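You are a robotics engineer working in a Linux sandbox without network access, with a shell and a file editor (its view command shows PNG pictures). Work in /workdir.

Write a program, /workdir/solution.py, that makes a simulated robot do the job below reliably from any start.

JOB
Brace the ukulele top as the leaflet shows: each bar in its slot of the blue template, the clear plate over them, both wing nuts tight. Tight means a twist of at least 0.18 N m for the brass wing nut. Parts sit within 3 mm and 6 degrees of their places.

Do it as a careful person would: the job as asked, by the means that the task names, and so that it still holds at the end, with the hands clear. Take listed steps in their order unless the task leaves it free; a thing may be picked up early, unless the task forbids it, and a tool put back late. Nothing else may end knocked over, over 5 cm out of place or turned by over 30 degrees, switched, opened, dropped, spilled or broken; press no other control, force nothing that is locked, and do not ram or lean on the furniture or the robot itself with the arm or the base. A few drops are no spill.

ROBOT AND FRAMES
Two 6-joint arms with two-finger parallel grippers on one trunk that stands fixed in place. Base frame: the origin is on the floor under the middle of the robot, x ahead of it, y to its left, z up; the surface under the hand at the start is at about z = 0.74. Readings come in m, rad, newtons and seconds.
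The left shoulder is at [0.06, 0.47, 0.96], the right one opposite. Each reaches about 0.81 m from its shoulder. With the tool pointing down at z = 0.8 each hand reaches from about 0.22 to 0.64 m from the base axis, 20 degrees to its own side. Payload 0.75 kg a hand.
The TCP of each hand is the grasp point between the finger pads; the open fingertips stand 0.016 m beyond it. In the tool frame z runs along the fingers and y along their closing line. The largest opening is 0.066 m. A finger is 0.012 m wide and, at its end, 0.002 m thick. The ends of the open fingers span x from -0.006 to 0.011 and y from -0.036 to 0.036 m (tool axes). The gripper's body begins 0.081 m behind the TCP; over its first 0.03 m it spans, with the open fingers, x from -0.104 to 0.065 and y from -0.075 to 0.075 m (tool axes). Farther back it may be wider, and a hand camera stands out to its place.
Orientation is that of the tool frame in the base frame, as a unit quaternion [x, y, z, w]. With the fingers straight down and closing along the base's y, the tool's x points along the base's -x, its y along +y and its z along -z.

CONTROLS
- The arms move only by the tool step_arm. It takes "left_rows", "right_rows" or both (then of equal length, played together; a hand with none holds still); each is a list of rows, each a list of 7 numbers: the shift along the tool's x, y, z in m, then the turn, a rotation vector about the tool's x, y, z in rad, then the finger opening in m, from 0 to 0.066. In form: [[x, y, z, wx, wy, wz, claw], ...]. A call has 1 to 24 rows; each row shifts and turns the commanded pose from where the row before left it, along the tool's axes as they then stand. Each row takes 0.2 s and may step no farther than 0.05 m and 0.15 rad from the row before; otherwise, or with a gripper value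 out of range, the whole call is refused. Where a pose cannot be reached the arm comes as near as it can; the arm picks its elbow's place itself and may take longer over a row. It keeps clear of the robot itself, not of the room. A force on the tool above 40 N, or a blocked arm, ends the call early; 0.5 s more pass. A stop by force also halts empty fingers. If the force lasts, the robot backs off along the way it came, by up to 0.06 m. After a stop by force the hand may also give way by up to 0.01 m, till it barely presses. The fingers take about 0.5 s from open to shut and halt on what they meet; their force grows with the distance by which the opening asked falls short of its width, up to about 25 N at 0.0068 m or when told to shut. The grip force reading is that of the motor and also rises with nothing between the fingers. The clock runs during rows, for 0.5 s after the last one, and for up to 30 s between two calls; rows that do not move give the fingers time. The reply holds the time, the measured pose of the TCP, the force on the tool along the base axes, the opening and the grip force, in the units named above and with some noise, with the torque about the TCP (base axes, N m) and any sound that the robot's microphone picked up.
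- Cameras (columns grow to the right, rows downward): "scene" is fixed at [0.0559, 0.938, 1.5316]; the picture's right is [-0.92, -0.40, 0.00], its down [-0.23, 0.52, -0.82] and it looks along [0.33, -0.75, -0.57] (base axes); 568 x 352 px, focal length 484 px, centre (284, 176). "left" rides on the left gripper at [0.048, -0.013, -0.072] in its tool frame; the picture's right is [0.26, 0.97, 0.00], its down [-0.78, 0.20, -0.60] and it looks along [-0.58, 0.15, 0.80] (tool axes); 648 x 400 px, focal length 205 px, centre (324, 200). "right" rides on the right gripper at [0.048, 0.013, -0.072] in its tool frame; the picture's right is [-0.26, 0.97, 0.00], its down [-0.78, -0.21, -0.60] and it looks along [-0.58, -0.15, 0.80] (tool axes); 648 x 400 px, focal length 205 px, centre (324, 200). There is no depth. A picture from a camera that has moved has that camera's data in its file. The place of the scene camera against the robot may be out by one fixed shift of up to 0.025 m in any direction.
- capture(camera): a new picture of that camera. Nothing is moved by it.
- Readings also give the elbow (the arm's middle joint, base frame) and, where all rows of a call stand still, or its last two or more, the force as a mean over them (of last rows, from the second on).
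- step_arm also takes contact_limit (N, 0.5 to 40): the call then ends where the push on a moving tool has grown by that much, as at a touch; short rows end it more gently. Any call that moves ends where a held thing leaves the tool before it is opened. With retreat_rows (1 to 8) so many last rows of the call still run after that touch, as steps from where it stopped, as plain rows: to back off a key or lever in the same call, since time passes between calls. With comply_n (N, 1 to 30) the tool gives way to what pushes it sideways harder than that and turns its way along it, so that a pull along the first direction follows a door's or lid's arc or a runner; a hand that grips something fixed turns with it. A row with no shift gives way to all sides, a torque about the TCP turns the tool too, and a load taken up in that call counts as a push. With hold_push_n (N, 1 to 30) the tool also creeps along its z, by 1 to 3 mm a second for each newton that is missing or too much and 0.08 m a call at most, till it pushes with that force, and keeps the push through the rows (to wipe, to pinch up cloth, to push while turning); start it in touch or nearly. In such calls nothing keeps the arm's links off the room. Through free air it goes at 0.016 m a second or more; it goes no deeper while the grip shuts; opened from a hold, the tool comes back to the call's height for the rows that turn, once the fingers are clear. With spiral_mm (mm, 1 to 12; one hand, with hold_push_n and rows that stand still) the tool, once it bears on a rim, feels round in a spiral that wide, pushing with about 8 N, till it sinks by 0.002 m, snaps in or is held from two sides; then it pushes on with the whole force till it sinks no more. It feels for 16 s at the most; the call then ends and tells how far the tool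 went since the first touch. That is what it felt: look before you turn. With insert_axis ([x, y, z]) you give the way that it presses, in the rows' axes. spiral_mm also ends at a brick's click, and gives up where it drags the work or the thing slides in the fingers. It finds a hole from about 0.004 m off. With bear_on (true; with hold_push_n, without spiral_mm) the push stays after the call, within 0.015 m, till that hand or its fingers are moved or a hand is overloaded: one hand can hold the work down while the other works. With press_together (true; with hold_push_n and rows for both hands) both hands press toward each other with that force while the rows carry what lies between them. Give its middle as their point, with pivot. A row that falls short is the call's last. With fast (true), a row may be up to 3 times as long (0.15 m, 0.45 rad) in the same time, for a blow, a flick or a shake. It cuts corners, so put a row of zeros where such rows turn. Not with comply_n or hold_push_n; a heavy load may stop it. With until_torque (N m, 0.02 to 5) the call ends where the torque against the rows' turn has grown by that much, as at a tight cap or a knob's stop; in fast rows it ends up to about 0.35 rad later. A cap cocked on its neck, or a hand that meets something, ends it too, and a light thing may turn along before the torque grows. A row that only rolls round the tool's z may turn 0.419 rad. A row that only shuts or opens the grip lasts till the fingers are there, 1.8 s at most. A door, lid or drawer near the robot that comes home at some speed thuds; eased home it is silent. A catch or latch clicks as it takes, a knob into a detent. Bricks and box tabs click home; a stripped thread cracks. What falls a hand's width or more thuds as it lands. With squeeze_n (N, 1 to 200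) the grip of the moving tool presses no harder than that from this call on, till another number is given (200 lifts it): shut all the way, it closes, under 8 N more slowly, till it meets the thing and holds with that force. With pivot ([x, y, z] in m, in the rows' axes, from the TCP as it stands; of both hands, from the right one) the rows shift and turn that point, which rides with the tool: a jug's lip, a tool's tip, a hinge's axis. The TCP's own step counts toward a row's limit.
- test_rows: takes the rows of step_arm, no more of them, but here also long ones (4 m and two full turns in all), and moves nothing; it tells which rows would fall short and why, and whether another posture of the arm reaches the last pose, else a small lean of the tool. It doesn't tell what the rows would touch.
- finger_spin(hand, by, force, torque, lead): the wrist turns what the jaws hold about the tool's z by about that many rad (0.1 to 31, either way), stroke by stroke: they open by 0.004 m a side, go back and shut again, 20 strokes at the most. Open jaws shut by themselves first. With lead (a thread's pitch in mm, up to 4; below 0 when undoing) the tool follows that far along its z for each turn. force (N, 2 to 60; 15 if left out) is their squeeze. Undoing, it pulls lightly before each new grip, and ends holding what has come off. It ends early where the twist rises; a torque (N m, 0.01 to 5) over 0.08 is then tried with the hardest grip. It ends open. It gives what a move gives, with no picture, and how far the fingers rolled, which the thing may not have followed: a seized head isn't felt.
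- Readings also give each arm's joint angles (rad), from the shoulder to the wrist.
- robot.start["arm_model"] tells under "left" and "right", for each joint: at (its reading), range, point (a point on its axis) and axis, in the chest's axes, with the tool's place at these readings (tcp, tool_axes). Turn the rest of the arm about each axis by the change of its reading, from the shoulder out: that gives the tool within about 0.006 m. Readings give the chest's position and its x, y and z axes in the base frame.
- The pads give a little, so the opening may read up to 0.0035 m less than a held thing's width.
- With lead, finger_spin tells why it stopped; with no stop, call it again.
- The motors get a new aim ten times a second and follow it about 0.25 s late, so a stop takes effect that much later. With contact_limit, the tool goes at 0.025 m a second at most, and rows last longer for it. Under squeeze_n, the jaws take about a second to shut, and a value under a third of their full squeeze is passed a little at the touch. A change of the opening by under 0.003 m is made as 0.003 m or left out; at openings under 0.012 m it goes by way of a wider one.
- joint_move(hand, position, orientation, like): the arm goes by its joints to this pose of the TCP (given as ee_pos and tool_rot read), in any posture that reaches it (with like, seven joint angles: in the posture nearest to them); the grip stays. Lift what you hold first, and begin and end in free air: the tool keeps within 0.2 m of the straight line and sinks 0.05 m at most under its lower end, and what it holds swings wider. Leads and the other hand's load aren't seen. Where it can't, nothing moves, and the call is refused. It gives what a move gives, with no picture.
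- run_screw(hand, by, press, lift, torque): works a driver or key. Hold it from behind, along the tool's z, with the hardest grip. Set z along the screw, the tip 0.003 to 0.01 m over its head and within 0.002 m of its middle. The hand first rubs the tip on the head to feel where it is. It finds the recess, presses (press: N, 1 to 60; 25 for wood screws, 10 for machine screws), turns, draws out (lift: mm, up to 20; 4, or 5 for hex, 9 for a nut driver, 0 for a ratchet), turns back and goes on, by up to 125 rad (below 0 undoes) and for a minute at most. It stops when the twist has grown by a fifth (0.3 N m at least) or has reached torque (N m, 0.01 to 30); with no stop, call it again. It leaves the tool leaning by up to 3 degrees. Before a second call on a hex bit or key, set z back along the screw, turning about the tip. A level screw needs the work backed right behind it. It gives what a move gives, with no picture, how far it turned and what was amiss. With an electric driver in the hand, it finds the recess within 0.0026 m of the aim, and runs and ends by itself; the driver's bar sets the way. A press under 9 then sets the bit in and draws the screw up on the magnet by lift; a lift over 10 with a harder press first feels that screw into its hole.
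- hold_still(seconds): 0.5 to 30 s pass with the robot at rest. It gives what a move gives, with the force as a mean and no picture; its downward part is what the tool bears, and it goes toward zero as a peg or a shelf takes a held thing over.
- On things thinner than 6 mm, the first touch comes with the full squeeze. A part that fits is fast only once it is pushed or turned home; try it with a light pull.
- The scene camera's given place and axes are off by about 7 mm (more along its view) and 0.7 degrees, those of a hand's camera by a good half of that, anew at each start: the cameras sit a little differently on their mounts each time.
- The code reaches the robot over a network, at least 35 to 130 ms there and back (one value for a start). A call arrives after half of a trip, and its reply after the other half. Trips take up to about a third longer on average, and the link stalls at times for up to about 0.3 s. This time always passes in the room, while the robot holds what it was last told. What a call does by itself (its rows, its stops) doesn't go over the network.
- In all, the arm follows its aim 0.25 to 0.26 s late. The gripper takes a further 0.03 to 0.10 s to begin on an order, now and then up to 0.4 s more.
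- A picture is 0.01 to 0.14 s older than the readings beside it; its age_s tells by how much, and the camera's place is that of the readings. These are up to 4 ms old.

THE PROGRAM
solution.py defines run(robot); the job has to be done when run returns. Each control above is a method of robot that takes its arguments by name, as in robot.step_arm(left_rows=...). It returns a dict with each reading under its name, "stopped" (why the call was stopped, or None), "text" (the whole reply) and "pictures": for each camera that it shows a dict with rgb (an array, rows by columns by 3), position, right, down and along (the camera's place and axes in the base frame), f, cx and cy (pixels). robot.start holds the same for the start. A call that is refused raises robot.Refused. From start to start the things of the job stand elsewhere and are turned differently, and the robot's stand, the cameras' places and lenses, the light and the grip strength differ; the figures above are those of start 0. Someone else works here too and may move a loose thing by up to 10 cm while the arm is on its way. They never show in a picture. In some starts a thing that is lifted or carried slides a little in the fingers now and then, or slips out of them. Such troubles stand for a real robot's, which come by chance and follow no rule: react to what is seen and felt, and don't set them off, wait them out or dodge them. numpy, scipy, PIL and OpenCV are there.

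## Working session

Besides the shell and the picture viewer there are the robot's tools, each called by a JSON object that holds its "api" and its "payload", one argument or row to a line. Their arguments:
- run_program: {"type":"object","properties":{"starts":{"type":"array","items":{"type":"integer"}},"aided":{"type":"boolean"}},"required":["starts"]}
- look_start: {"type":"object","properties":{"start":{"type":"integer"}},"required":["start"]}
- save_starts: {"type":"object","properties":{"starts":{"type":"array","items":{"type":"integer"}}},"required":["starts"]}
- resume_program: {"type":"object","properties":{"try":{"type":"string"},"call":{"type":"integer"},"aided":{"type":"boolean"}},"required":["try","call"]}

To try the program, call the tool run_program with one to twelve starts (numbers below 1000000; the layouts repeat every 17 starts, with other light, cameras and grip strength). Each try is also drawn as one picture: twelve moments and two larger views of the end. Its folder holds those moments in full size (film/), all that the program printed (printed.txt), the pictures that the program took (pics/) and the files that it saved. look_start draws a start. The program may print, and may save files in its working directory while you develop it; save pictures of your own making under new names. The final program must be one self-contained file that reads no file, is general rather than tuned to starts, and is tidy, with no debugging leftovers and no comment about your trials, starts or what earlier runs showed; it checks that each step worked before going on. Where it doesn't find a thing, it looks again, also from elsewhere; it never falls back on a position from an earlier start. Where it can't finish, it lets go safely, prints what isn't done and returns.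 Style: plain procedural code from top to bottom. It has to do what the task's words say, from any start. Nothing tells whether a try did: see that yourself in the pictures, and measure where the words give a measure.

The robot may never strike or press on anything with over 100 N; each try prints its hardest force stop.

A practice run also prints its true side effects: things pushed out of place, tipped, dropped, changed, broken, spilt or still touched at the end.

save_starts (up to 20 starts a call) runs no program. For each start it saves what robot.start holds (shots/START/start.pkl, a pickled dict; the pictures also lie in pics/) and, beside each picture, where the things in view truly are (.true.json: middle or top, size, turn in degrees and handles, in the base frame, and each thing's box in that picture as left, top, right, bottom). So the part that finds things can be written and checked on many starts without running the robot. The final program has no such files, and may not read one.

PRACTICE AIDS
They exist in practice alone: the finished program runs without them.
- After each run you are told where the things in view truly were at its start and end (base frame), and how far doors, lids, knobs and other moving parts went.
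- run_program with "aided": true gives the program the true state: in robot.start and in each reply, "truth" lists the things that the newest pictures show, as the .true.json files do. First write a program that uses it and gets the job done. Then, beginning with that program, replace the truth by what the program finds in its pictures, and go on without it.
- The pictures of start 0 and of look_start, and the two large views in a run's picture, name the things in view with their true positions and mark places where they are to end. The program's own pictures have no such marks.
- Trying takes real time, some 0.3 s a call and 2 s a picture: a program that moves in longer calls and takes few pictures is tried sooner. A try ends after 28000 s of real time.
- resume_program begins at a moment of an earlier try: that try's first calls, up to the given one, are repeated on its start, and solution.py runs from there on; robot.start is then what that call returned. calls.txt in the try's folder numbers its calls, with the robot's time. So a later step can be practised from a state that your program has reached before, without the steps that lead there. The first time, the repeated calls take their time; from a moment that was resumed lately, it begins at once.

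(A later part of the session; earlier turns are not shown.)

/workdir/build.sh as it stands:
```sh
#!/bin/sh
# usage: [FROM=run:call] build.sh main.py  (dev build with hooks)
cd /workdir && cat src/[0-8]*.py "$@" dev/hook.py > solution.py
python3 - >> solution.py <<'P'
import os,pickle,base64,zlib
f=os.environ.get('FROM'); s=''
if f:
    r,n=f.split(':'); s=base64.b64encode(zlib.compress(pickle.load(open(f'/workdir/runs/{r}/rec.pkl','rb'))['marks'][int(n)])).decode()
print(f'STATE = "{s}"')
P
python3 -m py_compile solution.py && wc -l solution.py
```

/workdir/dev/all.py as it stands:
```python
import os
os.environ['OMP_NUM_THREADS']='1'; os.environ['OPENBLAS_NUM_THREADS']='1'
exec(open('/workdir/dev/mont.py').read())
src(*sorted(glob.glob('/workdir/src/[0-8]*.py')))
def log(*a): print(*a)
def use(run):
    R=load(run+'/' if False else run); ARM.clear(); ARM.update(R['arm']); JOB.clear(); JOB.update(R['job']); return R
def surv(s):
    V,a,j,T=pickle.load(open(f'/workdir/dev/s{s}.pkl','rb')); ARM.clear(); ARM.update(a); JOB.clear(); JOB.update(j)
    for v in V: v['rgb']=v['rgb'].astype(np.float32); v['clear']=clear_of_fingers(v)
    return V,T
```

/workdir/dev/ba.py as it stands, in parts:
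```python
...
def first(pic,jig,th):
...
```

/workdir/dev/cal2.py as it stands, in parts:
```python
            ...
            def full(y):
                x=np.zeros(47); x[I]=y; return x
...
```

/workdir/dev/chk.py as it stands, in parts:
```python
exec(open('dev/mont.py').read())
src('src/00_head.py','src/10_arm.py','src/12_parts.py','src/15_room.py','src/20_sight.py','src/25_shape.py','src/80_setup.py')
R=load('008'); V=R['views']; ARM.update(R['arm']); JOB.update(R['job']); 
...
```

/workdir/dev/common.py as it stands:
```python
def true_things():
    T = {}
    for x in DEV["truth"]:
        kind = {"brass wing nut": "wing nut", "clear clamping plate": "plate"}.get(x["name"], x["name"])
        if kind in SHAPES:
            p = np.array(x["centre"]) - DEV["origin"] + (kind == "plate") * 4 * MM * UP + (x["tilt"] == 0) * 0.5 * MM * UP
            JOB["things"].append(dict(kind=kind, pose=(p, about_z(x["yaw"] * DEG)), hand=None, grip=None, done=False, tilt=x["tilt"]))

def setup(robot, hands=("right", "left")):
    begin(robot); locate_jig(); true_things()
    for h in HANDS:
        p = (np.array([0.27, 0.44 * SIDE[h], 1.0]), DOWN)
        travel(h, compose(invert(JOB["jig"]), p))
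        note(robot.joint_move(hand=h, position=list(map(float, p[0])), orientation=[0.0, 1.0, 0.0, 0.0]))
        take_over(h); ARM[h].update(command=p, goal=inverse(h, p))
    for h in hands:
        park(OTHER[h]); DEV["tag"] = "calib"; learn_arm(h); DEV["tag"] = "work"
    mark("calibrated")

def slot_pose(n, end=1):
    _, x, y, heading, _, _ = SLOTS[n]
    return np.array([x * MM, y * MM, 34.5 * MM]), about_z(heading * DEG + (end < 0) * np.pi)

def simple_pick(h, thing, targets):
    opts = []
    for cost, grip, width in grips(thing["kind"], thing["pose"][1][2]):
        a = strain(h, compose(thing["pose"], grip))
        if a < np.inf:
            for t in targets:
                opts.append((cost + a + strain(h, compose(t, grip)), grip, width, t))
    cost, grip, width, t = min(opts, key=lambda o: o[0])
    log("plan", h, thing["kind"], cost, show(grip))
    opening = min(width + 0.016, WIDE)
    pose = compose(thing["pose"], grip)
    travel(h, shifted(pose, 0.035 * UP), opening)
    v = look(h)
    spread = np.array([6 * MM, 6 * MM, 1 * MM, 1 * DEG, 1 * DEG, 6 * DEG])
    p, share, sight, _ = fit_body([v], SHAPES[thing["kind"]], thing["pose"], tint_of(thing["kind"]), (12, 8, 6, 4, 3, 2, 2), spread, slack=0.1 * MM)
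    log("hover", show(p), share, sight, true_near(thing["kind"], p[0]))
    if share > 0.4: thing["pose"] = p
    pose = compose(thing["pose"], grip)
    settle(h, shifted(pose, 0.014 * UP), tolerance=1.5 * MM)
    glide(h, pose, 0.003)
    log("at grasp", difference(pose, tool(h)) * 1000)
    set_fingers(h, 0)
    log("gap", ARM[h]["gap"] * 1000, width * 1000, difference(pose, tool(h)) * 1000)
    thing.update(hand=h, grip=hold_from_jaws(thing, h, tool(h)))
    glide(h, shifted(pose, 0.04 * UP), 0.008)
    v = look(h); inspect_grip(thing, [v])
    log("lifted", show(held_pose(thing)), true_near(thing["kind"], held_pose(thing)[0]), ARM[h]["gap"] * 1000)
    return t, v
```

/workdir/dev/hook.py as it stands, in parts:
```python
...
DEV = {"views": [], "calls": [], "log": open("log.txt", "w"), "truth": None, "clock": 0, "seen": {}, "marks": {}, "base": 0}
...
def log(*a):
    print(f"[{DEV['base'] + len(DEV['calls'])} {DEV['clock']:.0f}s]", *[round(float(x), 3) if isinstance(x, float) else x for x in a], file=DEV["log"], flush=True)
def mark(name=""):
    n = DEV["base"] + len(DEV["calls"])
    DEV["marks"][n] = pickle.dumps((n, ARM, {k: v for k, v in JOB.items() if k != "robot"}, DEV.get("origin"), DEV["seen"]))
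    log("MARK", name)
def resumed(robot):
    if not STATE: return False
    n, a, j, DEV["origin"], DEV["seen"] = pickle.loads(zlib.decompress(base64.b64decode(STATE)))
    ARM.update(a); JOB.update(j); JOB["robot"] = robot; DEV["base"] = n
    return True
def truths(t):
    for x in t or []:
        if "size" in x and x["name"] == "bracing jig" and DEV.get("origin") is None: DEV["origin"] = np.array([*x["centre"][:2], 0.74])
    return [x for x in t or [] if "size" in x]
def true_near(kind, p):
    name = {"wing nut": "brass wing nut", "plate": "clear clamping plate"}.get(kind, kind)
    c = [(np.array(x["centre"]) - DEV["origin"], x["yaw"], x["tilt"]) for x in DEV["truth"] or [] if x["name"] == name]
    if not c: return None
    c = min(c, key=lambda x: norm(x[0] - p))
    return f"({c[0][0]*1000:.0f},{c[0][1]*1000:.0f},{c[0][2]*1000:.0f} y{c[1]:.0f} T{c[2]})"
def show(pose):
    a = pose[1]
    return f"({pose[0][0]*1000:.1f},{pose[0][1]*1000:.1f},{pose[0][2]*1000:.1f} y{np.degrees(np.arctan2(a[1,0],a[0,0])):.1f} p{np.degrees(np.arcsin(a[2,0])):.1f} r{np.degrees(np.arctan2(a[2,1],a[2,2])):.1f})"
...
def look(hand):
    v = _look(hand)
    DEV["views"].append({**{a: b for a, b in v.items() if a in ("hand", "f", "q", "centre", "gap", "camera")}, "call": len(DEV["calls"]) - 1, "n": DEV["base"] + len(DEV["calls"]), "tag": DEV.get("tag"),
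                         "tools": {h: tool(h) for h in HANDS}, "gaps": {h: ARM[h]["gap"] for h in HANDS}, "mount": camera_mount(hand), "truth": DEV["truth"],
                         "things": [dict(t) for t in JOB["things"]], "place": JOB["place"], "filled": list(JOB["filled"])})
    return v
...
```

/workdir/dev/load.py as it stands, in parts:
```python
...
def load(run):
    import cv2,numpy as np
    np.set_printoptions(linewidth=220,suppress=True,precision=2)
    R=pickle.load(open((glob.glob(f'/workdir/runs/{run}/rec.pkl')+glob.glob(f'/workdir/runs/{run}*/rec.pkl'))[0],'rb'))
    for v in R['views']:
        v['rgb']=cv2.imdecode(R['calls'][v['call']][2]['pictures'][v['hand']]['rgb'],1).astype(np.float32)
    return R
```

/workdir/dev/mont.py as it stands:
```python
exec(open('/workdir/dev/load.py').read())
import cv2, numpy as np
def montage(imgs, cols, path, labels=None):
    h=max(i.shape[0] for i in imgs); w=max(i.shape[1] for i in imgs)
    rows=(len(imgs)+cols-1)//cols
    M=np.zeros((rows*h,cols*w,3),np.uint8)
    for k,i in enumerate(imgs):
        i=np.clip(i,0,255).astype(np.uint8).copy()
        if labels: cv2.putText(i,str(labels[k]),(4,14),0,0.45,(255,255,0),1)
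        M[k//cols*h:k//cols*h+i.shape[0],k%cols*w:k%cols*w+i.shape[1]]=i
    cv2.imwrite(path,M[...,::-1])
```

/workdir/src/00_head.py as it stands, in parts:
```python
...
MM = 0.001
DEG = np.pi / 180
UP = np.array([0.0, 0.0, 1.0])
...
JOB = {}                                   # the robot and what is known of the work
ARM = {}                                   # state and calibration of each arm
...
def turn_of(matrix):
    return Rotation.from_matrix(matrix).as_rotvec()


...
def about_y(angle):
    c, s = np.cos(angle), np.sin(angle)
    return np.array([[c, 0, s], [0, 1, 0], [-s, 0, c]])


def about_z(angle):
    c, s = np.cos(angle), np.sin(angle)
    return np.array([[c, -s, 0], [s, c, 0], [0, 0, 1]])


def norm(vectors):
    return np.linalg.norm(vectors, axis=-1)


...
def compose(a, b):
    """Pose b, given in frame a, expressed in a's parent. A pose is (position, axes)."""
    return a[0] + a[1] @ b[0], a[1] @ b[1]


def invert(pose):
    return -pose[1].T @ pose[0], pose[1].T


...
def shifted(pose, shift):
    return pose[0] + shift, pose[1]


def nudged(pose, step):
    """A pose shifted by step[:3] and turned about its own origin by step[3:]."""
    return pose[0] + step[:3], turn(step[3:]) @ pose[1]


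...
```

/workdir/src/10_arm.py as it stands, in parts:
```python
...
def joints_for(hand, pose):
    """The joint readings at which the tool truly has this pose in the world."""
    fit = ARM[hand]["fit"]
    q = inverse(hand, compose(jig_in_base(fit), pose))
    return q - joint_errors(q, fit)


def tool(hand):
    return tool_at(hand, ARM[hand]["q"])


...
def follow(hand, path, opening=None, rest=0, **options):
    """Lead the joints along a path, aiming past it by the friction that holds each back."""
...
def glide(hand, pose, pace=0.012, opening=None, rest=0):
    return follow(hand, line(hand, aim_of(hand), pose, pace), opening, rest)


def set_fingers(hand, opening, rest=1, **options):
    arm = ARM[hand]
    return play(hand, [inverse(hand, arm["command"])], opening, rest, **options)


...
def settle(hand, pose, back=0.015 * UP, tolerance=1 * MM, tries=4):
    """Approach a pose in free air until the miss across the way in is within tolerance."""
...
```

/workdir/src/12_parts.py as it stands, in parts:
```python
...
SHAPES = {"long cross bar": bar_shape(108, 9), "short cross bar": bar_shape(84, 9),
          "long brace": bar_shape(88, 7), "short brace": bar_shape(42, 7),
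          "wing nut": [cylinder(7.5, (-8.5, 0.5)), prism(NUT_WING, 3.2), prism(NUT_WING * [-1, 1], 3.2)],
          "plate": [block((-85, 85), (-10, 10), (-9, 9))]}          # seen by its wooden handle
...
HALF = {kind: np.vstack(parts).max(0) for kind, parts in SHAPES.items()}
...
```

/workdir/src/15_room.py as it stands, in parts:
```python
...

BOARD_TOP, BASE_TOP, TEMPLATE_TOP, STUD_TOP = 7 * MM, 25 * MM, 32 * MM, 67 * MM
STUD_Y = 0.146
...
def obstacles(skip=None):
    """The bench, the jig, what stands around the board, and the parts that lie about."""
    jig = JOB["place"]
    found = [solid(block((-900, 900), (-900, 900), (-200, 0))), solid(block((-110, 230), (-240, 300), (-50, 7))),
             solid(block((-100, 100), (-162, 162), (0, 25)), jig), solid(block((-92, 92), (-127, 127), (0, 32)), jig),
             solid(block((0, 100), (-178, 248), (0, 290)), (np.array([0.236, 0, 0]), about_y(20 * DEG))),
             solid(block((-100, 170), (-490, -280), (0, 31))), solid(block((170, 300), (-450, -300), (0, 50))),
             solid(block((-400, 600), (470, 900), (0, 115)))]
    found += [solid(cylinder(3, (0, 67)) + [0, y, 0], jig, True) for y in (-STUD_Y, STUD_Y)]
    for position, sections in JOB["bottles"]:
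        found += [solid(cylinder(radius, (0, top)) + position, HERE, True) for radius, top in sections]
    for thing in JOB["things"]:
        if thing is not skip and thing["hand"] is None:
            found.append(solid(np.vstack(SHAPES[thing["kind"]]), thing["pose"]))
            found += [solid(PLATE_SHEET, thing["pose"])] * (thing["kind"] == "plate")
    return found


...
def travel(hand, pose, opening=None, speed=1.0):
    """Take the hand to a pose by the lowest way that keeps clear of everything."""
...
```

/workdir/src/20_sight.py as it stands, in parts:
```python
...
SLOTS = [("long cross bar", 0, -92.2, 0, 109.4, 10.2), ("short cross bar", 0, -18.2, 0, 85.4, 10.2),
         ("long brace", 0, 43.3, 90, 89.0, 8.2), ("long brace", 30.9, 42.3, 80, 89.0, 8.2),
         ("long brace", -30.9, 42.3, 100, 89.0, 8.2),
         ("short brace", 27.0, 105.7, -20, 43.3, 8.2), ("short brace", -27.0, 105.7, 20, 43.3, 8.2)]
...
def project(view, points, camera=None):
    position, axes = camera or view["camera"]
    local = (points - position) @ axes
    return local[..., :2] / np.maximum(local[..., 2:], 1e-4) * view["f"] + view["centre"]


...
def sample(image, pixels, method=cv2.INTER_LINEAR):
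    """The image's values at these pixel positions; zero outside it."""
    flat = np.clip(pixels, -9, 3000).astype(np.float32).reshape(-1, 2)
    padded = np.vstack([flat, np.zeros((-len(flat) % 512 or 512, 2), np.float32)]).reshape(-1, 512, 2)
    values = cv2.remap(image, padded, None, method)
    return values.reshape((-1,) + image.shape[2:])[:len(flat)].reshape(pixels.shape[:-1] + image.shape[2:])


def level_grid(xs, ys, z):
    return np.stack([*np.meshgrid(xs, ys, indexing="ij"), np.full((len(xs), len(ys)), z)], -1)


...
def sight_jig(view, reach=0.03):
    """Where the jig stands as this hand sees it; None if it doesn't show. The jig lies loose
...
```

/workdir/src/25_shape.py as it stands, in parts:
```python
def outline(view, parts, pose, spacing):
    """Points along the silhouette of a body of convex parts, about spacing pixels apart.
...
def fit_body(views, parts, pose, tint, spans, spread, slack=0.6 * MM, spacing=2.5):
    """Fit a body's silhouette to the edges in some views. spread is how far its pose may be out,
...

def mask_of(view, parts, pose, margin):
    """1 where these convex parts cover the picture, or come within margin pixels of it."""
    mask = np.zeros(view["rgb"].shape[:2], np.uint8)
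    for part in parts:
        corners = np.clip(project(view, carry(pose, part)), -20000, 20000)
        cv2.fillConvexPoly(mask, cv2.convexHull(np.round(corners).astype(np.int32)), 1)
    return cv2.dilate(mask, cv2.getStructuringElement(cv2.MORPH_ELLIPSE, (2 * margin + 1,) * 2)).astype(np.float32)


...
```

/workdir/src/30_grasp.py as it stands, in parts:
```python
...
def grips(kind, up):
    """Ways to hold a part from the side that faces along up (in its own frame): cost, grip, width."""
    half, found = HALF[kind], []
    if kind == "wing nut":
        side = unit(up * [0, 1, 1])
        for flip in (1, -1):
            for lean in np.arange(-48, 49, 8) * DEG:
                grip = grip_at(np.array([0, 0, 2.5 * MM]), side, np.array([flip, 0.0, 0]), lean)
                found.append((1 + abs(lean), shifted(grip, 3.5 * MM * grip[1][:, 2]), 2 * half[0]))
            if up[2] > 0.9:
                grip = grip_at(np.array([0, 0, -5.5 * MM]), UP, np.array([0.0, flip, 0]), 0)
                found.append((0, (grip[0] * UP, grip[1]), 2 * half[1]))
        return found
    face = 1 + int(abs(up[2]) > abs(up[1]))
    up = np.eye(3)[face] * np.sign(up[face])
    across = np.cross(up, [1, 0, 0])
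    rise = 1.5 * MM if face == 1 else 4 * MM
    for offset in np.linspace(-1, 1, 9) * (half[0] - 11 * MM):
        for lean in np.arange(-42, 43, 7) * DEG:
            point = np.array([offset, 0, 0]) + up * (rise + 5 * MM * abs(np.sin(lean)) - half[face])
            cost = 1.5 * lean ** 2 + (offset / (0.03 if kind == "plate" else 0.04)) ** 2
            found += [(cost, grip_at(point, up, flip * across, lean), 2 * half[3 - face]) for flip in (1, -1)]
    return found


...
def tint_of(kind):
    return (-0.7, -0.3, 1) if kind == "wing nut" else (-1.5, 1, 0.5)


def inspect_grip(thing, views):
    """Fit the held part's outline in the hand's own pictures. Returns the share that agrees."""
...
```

```bash
cd /workdir && grep -v "] calib" runs/013_start12/log.txt | head -34 | cut -c1-330; echo; grep -v "] calib" runs/013_start10/log.txt | head -24 | cut -c1-250; python3 - <<'E'
exec(open('dev/all.py').read())
ims=[]
for s in (12,10,29):
    R=load(f'013_start{s}'); V=[v for v in R['views'] if v['tag']=='work']
    ims+=[cv2.resize(v['rgb'][0:260,220:480],None,fx=1.5,fy=1.5,interpolation=cv2.INTER_CUBIC) for v in (V[1],V[2],V[3],V[5])]
montage(ims,4,'v/a.png')
E
```

```text
[20 55s] fit left [   0.      1.12    0.19   -0.63    4.8  -100.44   -1.05    0.62   -1.45   -3.29   -1.22   -2.76    2.04   -4.9   -12.46   -0.41    2.73   -1.63    3.81    3.98]
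[20 55s] MARK calibrated
[20 55s] plan left long cross bar 0.18 (-5.3,0.0,13.6 y-0.0 p7.0 r-180.0)
[23 66s] hover (204.5,238.5,11.9 y-90.0 p-0.3 r0.1) 0.839 1.0 (205,238,13 y-90 T0)
[25 70s] at grasp [ 0.04 -0.1   1.47  3.66 -1.26 -4.05]
[26 71s] gap 8.0 9.0 [ 0.12 -0.44  2.04  0.31 -1.43 -2.53]
[28 73s] grip long cross bar 0.82 0.48 [ -0.2   -0.03  -0.01 -15.63  -8.16   3.41] [0.13 0.12 0.64 7.8  9.09 2.51]
[28 73s] lifted (204.1,238.6,50.3 y-90.4 p-0.8 r-0.9) (205,238,52 y-90 T0) 8.0
[32 88s] grip long cross bar 0.8 0.48 [-0.01  0.12  0.06 18.35 -5.04 -1.99] [0.13 0.13 0.63 7.83 9.14 3.03]
[34 92s]     [-2.86  0.7  10.59  1.03 54.98  3.14]
[35 94s]     [-1.78 -0.94  5.08 -1.93 51.51  1.22] [-2.6  5.4  1.8]
[36 97s]     [ 1.31 -0.7   3.51 -2.59 50.73 -0.86] [ 1.2 -1.1  1.9]
[37 98s]     [ 1.54 -0.97  3.36  1.59 55.66 -1.01] [-9.9 16.   2.4]
[38 102s]     [ 2.33 -2.47  2.39 -4.05 -3.07  2.52] [ 2.7 -4.2  5.4]
[39 102s] RESULT B long cross bar 13 [ 2.33 -2.47  2.39 -4.05 -3.07  2.52] (2,-94,40 y0 T0) (1,-2,37 y-90 T0) 8.0
[42 105s] grip long cross bar 0.85 0.48 [-0.17  0.    0.22  1.3  -5.53 -1.92] [0.14 0.12 0.64 7.66 9.19 2.88]
[45 111s]     [ 1.42  2.11  7.    1.57  1.05 -0.59]
[46 113s]     [ 0.81 -0.17  2.65  0.17 -2.98 -0.18] [-4.7  7.6  8.4]
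[47 115s]     [ 1.04 -0.85  2.61 -3.2  -2.75  0.65] [-9.6 17.4  8.3]
[48 118s]     [  1.08  -0.9    2.71 -11.08  -6.36  -1.02] [-3.1  9.2  7.4]
[49 120s]     [  1.    -0.82   2.64 -12.2   -9.34  -0.59] [-4.6  9.   3.3]
[50 123s]     [  0.7   -0.78   2.7  -12.28 -11.16  -0.69] [-5.6 11.7  4.7]
[51 125s]     [  0.58  -0.68   2.49 -15.07 -10.5    0.04] [-4.3  9.7  4.3]
[52 128s]     [  0.48  -0.54   2.53 -15.93  -9.98  -3.32] [-1.6  2.1  5.2]
[53 128s] RESULT C long cross bar 23 [  0.48  -0.54   2.53 -15.93  -9.98  -3.32] (2,-95,40 y0 T1) (1,-2,37 y-90 T0) 8.0
[56 131s] grip long cross bar 0.83 0.48 [-0.09  0.06  0.3   3.66 -7.23 -2.25] [0.14 0.12 0.64 7.8  9.25 3.01]
[59 137s]     [-0.67 -1.92 10.87 -1.8  -1.37  0.67]
[60 155s] TEXT step_arm the left tool went since the first touch: [-0.0095, 0.0046, -0.0009]
[61 155s] RESULT A long cross bar 24 [ -8.89   1.72   2.35 -29.69 -27.03   6.61] (-7,-92,40 y0 T2) (0,-1,37 y-90 T0) 8.0
[65 159s] grip long cross bar 0.8 0.48 [ -0.32   0.18   0.49 -10.25 -11.21  -4.43] [0.14 0.13 0.64 7.71 9.36 3.19]
[67 163s]     [-1.86 -0.02 11.52 -2.54 56.46 -2.02]
[68 164s]     [-1.78  0.31  5.46 -1.73 55.29  9.52] [-2.6  3.4  5.9]
[69 167s]     [-1.64 -0.74  1.76  2.49 51.79  1.18] [-5.2  9.  -0.3]
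[70 169s]     [ 0.56 -0.89  1.44  4.2  53.71  1.22] [-6.6 11.8  2.1]

[20 55s] fit left [ -0.     0.98   2.45  16.55  24.21 -61.6    0.45   0.77   3.95  -4.21  -6.77  -0.93   4.7    6.53  -5.28  21.35   1.41   1.98  -0.3   51.32]
[20 55s] MARK calibrated
[20 55s] plan left long brace 0.261 (5.3,0.0,13.6 y180.0 p7.0 r180.0)
[22 61s] hover (-7.6,238.4,13.4 y-103.2 p0.1 r0.3) 0.188 1.0 (-8,237,13 y-103 T0)
[24 64s] at grasp [ 2.07 -0.74  1.85 -2.18 -6.3  -8.22]
[25 66s] gap 5.9 7.0 [ 1.6  -1.31  1.82 -5.54 -3.99 -4.82]
[27 67s] grip long brace 0.71 0.44 [ -0.86  -0.41   0.44 -35.37  -0.14 -11.48] [ 0.15  0.14  0.7   7.13 10.25  3.53]
[27 67s] lifted (-6.9,234.0,56.9 y-102.2 p0.5 r2.7) (-6,235,57 y-102 T1) 5.9
[29 71s] grip long brace 0.47 0.45 [ 0.69  0.1  -0.24 25.56  0.8   2.68] [ 0.15  0.15  0.7   8.51 10.35  4.4 ]
[30 73s]     [-2.03 -1.32 10.56 -4.33 65.97 -2.25]
[31 74s]     [-2.57  0.52  3.93  1.83 69.61  4.97] [-0.1  1.4  6.1]
[32 78s]     [-2.92  0.61  3.8   1.25 66.02  3.23] [ 3.4 -2.9  1.9]
[33 79s]     [-2.76  0.33  3.92  4.1  74.1  -0.85] [ 3.3 -5.1 -1.9]
[34 82s]     [-2.62  0.86  2.75  5.89  0.29  0.62] [-7.7  7.6 17.8]
[35 82s] RESULT B long brace 11 [-2.62  0.86  2.75  5.89  0.29  0.62] (31,40,38 y-100 T3) (0,0,37 y-90 T0) 5.9
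[38 85s] grip long brace 0.49 0.44 [-0.28  0.01 -0.03  6.51 -0.64 -4.46] [ 0.1   0.15  0.7   9.31 10.38  4.39]
[39 87s]     [-1.43 -0.2   7.45 -1.19  0.43 -0.15]
[40 89s]     [0.22 0.91 1.72 1.64 0.9  5.12] [-3.9  3.2 17.3]
[41 91s]     [-0.2   1.07  1.85  8.18  2.97  6.1 ] [ 2.6 -2.8  5.6]
[42 93s]     [-0.66  1.06  1.95  8.42  5.52  5.33] [ 3.  -2.9  5.6]
[43 96s]     [-0.75  0.95  2.   10.19  8.01  0.84] [ 1.8 -0.9  2.9]
[44 98s]     [-0.82  0.32  2.15 11.07  9.09 -3.8 ] [ 2.7 -2.   3.2]
[45 101s]     [-0.84  0.59  2.13 14.12  7.36  1.58] [ 3.2 -5.1  4.8]
[46 103s]     [-0.65  0.21  2.23 14.31  7.99 -0.64] [ 5.5 -4.9  1.9]
```

View /workdir/v/a.png

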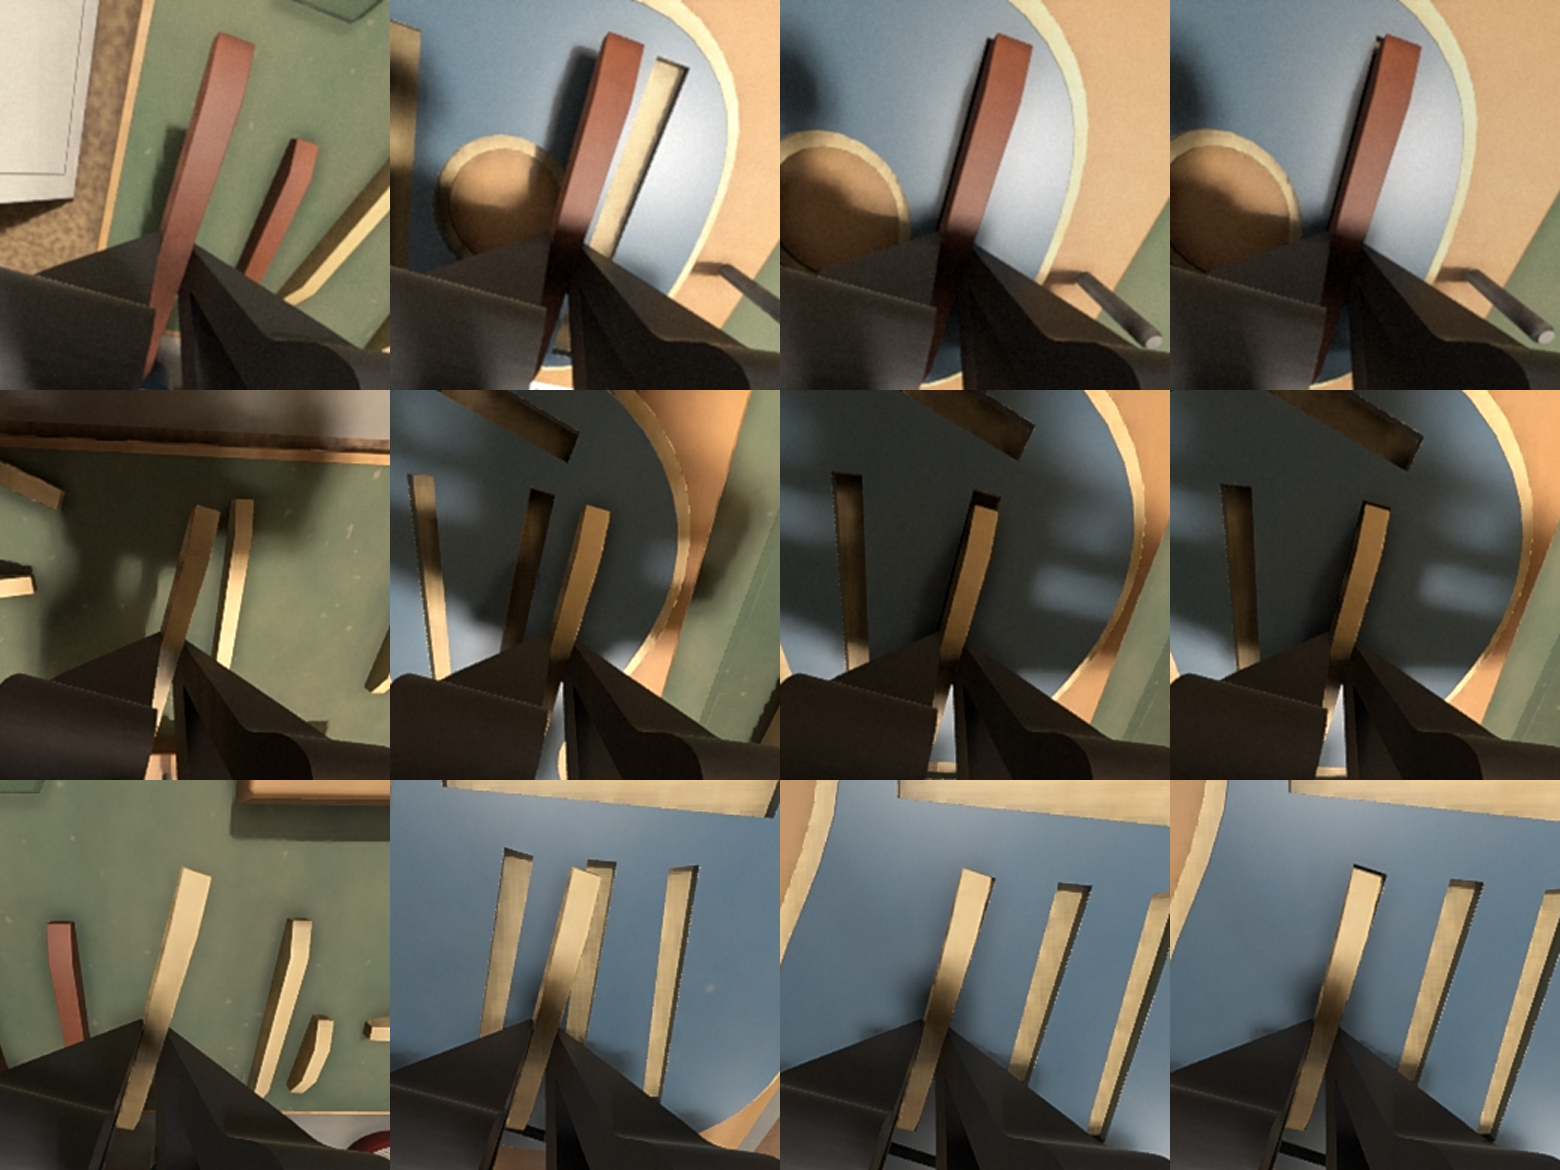

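```bash
cd /workdir
python3 - <<'E'
s=open('src/15_room.py').read()
s=s.replace("7 * MM, 25 * MM, 32 * MM, 67 * MM","7 * MM, 26.7 * MM, 33.7 * MM, 67 * MM").replace("(0, 25)), jig","(0, 26.7)), jig").replace("(0, 32)), jig","(0, 33.7)), jig")
open('src/15_room.py','w').write(s)
s=open('src/25_shape.py').read()
s=s.replace('''def mask_of(''','''def slopes_of(view, tint):
    """Direction in which the tint rises at each pixel, shorter where it rises little."""
    known = view.setdefault("slopes", {})
    if tint not in known:
        shade = cv2.GaussianBlur(np.log(view["rgb"] + 12) @ np.float32(tint), (0, 0), 1.2)
        slopes = np.dstack(np.gradient(shade)[::-1])
        known[tint] = slopes / (norm(slopes)[..., None] + 0.025)
    return known[tint]


def search_body(views, parts, poses, tint, shifts):
    """Try each pose at each shift. Returns (score, pose) for each pose's best shift, best first."""
    results = []
    for pose in poses:
        total, seen = np.zeros(len(shifts)), np.full(len(shifts), 10.0)
        for view in views:
            points, _, normals = outline(view, parts, pose, 3)
            pixels = project(view, points + shifts[:, None])
            clear = sample(view["clear"], pixels)
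            total += ((sample(slopes_of(view, tint), pixels) * normals).sum(2) * clear).sum(1)
            seen += 0.8 * clear.sum(1) + 0.2 * len(points)
        best = np.argmax(total / seen)
        results.append((total[best] / seen[best], shifted(pose, shifts[best])))
    return sorted(results, key=lambda result: -result[0])


def level_shifts(reach, step):
    axis = np.arange(-reach, reach + step / 2, step)
    return level_grid(axis, axis, 0.0).reshape(-1, 3)


def mask_of(''')
open('src/25_shape.py','w').write(s)
s=open('src/30_grasp.py').read()
s=s.replace("rise = 1.5 * MM if face == 1 else 4 * MM","rise = 1.5 * MM if face == 1 else 4.5 * MM")
open('src/30_grasp.py','w').write(s)
s=open('dev/common.py').read()
s=s.replace('''    for x in DEV["truth"]:
''','''    JOB["things"] = []
    for x in {(x["name"], tuple(np.round(np.array(x["centre"]) / 0.004 + 0.37))): x for tr in [truths(JOB["robot"].start["truth"])] + [v["truth"] for v in DEV["views"]] for x in tr}.values():
''').replace('''        if kind in SHAPES:
''','''        if kind in SHAPES and not any(norm(np.array(x["centre"]) - DEV["origin"] - t["pose"][0]) < 0.01 for t in JOB["things"]):
''').replace('''    mark("calibrated")''','''    true_things(); mark("calibrated")''').replace("34.5 * MM","36.2 * MM")
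s=s.replace('''    p, share, sight, _ = fit_body([v], SHAPES[thing["kind"]], thing["pose"], tint_of(thing["kind"]), (12, 8, 6, 4, 3, 2, 2), spread, slack=0.1 * MM)
    log("hover",''','''    sc, p = search_body([v], SHAPES[thing["kind"]], [nudged(thing["pose"], np.r_[0, 0, 0, 0, 0, a * DEG]) for a in (-3, -1.5, 0, 1.5, 3)], tint_of(thing["kind"]), level_shifts(6 * MM, 0.75 * MM))[0]
    p, share, sight, _ = fit_body([v], SHAPES[thing["kind"]], p, tint_of(thing["kind"]), (4, 3, 2, 2), spread, slack=0.1 * MM)
    log("hover", sc,''')
open('dev/common.py','w').write(s)
E
cat > dev/exp7.py <<'E'
def run(robot):
    if not resumed(robot): setup(robot, ("left",))
    h = "left"; arm = ARM[h]
    variant = int(robot.start["pictures"]["left"]["rgb"].sum()) % 2
    for n, (kind, *_) in enumerate(SLOTS):
        c = [t for t in JOB["things"] if t["kind"] == kind and t["tilt"] == 0 and not t["done"]]
        if not c: continue
        thing = min(c, key=lambda t: t["pose"][0][1])
        t, v = simple_pick(h, thing, [slot_pose(n, 1), slot_pose(n, -1)])
        travel(h, shifted(compose(t, thing["grip"]), 0.016 * t[1][:, 1] + 0.022 * UP))
        v = look(h); inspect_grip(thing, [v]); jig = sight_jig(v)
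        slot = compose(jig, t); G = thing["grip"]
        end = np.sign(G[1][0, 0])
        def at(x, y, z, pitch=0.0, yaw=0.0):
            return compose(compose(slot, (np.array([end * x, y, z]) * MM, about_z(yaw) @ about_y(end * pitch))), G)
        def where():
            p = compose(invert(slot), compose(tool(h), invert(G))); return np.r_[p[0] * [end, 1, 1], turn_of(p[1]) * [1, end, 1]] * 1000
        def go(ps): follow(h, [joints_for(h, at(*p)) for p in ps]); log("   ", where(), arm["force"])
        def res(tag): look(h); log("RESULT", tag, variant, kind, where(), show(t), true_near(kind, t[0]), true_near("bracing jig", t[0]), round(arm["gap"] * 1000, 1))
        x0 = -1.5 * variant
        settle(h, at(x0, 0, 9), 0.008 * UP, 1.0 * MM, 4); log("   ", where())
        go([(x0, 0, 7.5), (x0, 0, 6)])
        res("above")
        set_fingers(h, 2 * HALF[kind][1] + 0.7 * MM)
        res("caged")
        go([(x0, 0, 4), (x0, 0, 3)])
        if variant: go([(x, y, 2.5) for x, y in zip(np.linspace(-1.5, 3, 20), 3 * np.sin(np.arange(1, 21) * np.pi / 5))])
        else: go([(2 * np.sin(a / 2), 3 * np.sin(a), 2.5) for a in np.arange(1, 21) * np.pi / 5])
        res("swept")
        set_fingers(h, 2 * HALF[kind][1] + 8 * MM)
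        thing.update(hand=None, done=True, pose=t); JOB["filled"].append(n)
        glide(h, shifted(at(0, 0, 0), 0.035 * UP), 0.008)
        res("free")
        mark("bar")
E
./build.sh dev/common.py dev/exp7.py
```

```text
1133 solution.py
```

{"api": "run_program", "payload": {
  "starts": [3,10,12,27],
  "aided": true
}}

```text
start 3: the program ran to its end; ended at 278 s after 158 calls; force stops 0; side effects: none; picture: runs/014_start3/film.png
truly, at the start (base frame, m): long cross bar middle [0.477, 0.391, 0.753], turned -118.0 degrees; short cross bar middle [0.205, 0.449, 0.751], turned -95.0 degrees; long brace middle [0.428, 0.373, 0.753], turned -90.0 degrees; long brace middle [0.383, 0.373, 0.753], turned -90.0 degrees; long brace middle [0.338, 0.373, 0.753], turned -90.0 degrees; short brace middle [0.222, 0.323, 0.753], turned 179.0 degrees; short brace middle [0.308, 0.371, 0.753], turned 89.0 degrees; clear clamping plate middle [0.488, 0.135, 0.76], turned -90.0 degrees; brass wing nut middle [0.466, -0.06, 0.755], turned -11.0 degrees; brass wing nut middle [0.313, -0.085, 0.755], turned -93.0 degrees; bracing jig middle [0.313, 0.135, 0.777], turned -90.0 degrees; green job board middle [0.373, 0.165, 0.743], turned -90.0 degrees; fretboard oil bottle middle [0.358, 0.475, 0.78], turned -90.0 degrees; wooden care kit middle [0.348, -0.25, 0.755], turned -90.0 degrees; fret wax bottle middle [0.283, 0.475, 0.766], turned -90.0 degrees; string cleaner bottle middle [0.428, 0.475, 0.782], turned -90.0 degrees
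truly, at the end (base frame, m): long cross bar middle [0.313, 0.043, 0.776], turned 0.0 degrees; short cross bar middle [0.205, 0.449, 0.751], turned -95.0 degrees; long brace middle [0.313, 0.179, 0.776], turned -90.0 degrees; long brace middle [0.345, 0.178, 0.776], turned -100.0 degrees; long brace middle [0.283, 0.178, 0.776], turned -80.0 degrees; short brace middle [0.34, 0.24, 0.776], turned 160.0 degrees; short brace middle [0.286, 0.24, 0.776], turned -160.0 degrees; clear clamping plate middle [0.488, 0.135, 0.76], turned -90.0 degrees; brass wing nut middle [0.466, -0.06, 0.755], turned -11.0 degrees; brass wing nut middle [0.313, -0.085, 0.755], turned -93.0 degrees; bracing jig middle [0.313, 0.135, 0.777], turned -90.0 degrees; green job board middle [0.373, 0.165, 0.743], turned -90.0 degrees; fret wax bottle middle [0.283, 0.475, 0.766], turned -90.0 degrees; fretboard oil bottle middle [0.358, 0.475, 0.78], turned -90.0 degrees; string cleaner bottle middle [0.428, 0.475, 0.782], turned -90.0 degrees; guitar polish bottle middle [0.503, 0.475, 0.79], turned -90.0 degrees

start 10: the program ran to its end; ended at 280 s after 172 calls; force stops 0; side effects: none; picture: runs/014_start10/film.png
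truly, at the start (base frame, m): long cross bar middle [0.518, 0.373, 0.753], turned -90.0 degrees; short cross bar middle [0.473, 0.373, 0.753], turned -90.0 degrees; long brace middle [0.428, 0.373, 0.753], turned -90.0 degrees; long brace middle [0.305, 0.372, 0.753], turned -103.0 degrees; long brace middle [0.338, 0.373, 0.753], turned -90.0 degrees; clear clamping plate middle [0.488, 0.135, 0.76], turned -90.0 degrees; brass wing nut middle [0.255, -0.098, 0.755], turned -114.0 degrees; brass wing nut middle [0.442, -0.094, 0.755], turned 91.0 degrees; bracing jig middle [0.313, 0.135, 0.777], turned -90.0 degrees; fretboard oil bottle middle [0.358, 0.475, 0.78], turned -90.0 degrees; string cleaner bottle middle [0.428, 0.475, 0.782], turned -90.0 degrees; green job board middle [0.373, 0.165, 0.743], turned -90.0 degrees; guitar polish bottle middle [0.503, 0.475, 0.79], turned -90.0 degrees; fret wax bottle middle [0.283, 0.475, 0.766], turned -90.0 degrees; black foam pad middle [0.424, 0.721, 0.851]; wooden care kit middle [0.348, -0.25, 0.755], turned -90.0 degrees
truly, at the end (base frame, m): long cross bar middle [0.314, 0.043, 0.776], turned 0.0 degrees; short cross bar middle [0.313, 0.117, 0.776], turned 0.0 degrees; long brace middle [0.345, 0.178, 0.776], turned -100.0 degrees; long brace middle [0.314, 0.179, 0.776], turned -90.0 degrees; long brace middle [0.282, 0.178, 0.776], turned -80.0 degrees; short brace middle [0.288, 0.241, 0.779], turned 20.0 degrees; clear clamping plate middle [0.488, 0.135, 0.76], turned -90.0 degrees; brass wing nut middle [0.255, -0.098, 0.755], turned -114.0 degrees; brass wing nut middle [0.442, -0.094, 0.755], turned 91.0 degrees; bracing jig middle [0.313, 0.135, 0.777], turned -90.0 degrees; green job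 board middle [0.373, 0.165, 0.743], turned -90.0 degrees; fret wax bottle middle [0.283, 0.475, 0.766], turned -90.0 degrees; fretboard oil bottle middle [0.358, 0.475, 0.78], turned -90.0 degrees; string cleaner bottle middle [0.428, 0.475, 0.782], turned -90.0 degrees; guitar polish bottle middle [0.503, 0.475, 0.79], turned -90.0 degrees; wooden care kit middle [0.348, -0.25, 0.755], turned -90.0 degrees

start 12: the program ran to its end; ended at 332 s after 184 calls; force stops 0; side effects: none; picture: runs/014_start12/film.png
truly, at the start (base frame, m): long cross bar middle [0.568, 0.323, 0.753], turned -90.0 degrees; short cross bar middle [0.523, 0.323, 0.753], turned -90.0 degrees; long brace middle [0.488, 0.305, 0.753], turned 76.0 degrees; long brace middle [0.433, 0.323, 0.753], turned -90.0 degrees; long brace middle [0.288, 0.317, 0.753], turned 75.0 degrees; short brace middle [0.367, 0.321, 0.753], turned -168.0 degrees; short brace middle [0.411, 0.34, 0.753], turned -92.0 degrees; clear clamping plate middle [0.538, 0.085, 0.76], turned -90.0 degrees; brass wing nut middle [0.516, -0.153, 0.755], turned -4.0 degrees; brass wing nut middle [0.408, -0.13, 0.755], turned 28.0 degrees; bracing jig middle [0.363, 0.085, 0.777], turned -90.0 degrees; fretboard oil bottle middle [0.408, 0.425, 0.78], turned -90.0 degrees; fret wax bottle middle [0.333, 0.425, 0.766], turned -90.0 degrees; green job board middle [0.423, 0.115, 0.743], turned -90.0 degrees; string cleaner bottle middle [0.478, 0.425, 0.782], turned -90.0 degrees; guitar polish bottle middle [0.553, 0.425, 0.79], turned -90.0 degrees
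truly, at the end (base frame, m): long cross bar middle [0.363, -0.008, 0.776], turned 0.0 degrees; short cross bar middle [0.362, 0.067, 0.776], turned 180.0 degrees; long brace middle [0.363, 0.129, 0.776], turned -90.0 degrees; long brace middle [0.333, 0.128, 0.776], turned -80.0 degrees; long brace middle [0.394, 0.128, 0.776], turned -100.0 degrees; clear clamping plate middle [0.538, 0.085, 0.76], turned -90.0 degrees; brass wing nut middle [0.408, -0.13, 0.755], turned 28.0 degrees; bracing jig middle [0.363, 0.085, 0.777], turned -90.0 degrees; green job board middle [0.423, 0.115, 0.743], turned -90.0 degrees; fret wax bottle middle [0.333, 0.425, 0.766], turned -90.0 degrees; fretboard oil bottle middle [0.408, 0.425, 0.78], turned -90.0 degrees; string cleaner bottle middle [0.478, 0.425, 0.782], turned -90.0 degrees; guitar polish bottle middle [0.553, 0.425, 0.79], turned -90.0 degrees; wooden care kit middle [0.398, -0.3, 0.755], turned -90.0 degrees; bracing leaflet middle [0.703, 0.115, 0.873], turned -90.0 degrees

start 27: the program ran to its end; ended at 272 s after 173 calls; force stops 0; side effects: none; picture: runs/014_start27/film.png
truly, at the start (base frame, m): long cross bar middle [0.518, 0.373, 0.753], turned -90.0 degrees; short cross bar middle [0.473, 0.373, 0.753], turned -90.0 degrees; long brace middle [0.428, 0.373, 0.753], turned -90.0 degrees; long brace middle [0.305, 0.372, 0.753], turned -103.0 degrees; long brace middle [0.338, 0.373, 0.753], turned -90.0 degrees; short brace middle [0.246, 0.422, 0.753], turned -22.0 degrees; short brace middle [0.229, 0.381, 0.753], turned -177.0 degrees; clear clamping plate middle [0.488, 0.135, 0.76], turned -90.0 degrees; brass wing nut middle [0.255, -0.098, 0.755], turned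 -114.0 degrees; brass wing nut middle [0.441, -0.094, 0.755], turned 91.0 degrees; bracing jig middle [0.313, 0.135, 0.777], turned -90.0 degrees; green job board middle [0.373, 0.165, 0.743], turned -90.0 degrees; fretboard oil bottle middle [0.358, 0.475, 0.78], turned -90.0 degrees; fret wax bottle middle [0.283, 0.475, 0.766], turned -90.0 degrees; string cleaner bottle middle [0.428, 0.475, 0.782], turned -90.0 degrees; wooden care kit middle [0.348, -0.25, 0.755], turned -90.0 degrees
truly, at the end (base frame, m): long cross bar middle [0.313, 0.043, 0.776], turned 0.0 degrees; short cross bar middle [0.313, 0.117, 0.776], turned 0.0 degrees; long brace middle [0.345, 0.177, 0.776], turned -100.0 degrees; long brace middle [0.313, 0.179, 0.776], turned -90.0 degrees; long brace middle [0.282, 0.182, 0.779], turned -80.0 degrees; short brace middle [0.286, 0.241, 0.776], turned 19.0 degrees; short brace middle [0.341, 0.24, 0.776], turned 160.0 degrees; clear clamping plate middle [0.488, 0.135, 0.76], turned -90.0 degrees; brass wing nut middle [0.255, -0.098, 0.755], turned -114.0 degrees; bracing jig middle [0.313, 0.135, 0.777], turned -90.0 degrees; green job board middle [0.373, 0.165, 0.743], turned -90.0 degrees; fret wax bottle middle [0.283, 0.475, 0.766], turned -90.0 degrees; fretboard oil bottle middle [0.358, 0.475, 0.78], turned -90.0 degrees; string cleaner bottle middle [0.428, 0.475, 0.782], turned -90.0 degrees; guitar polish bottle middle [0.503, 0.475, 0.79], turned -90.0 degrees; wooden care kit middle [0.348, -0.25, 0.755], turned -90.0 degrees
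```

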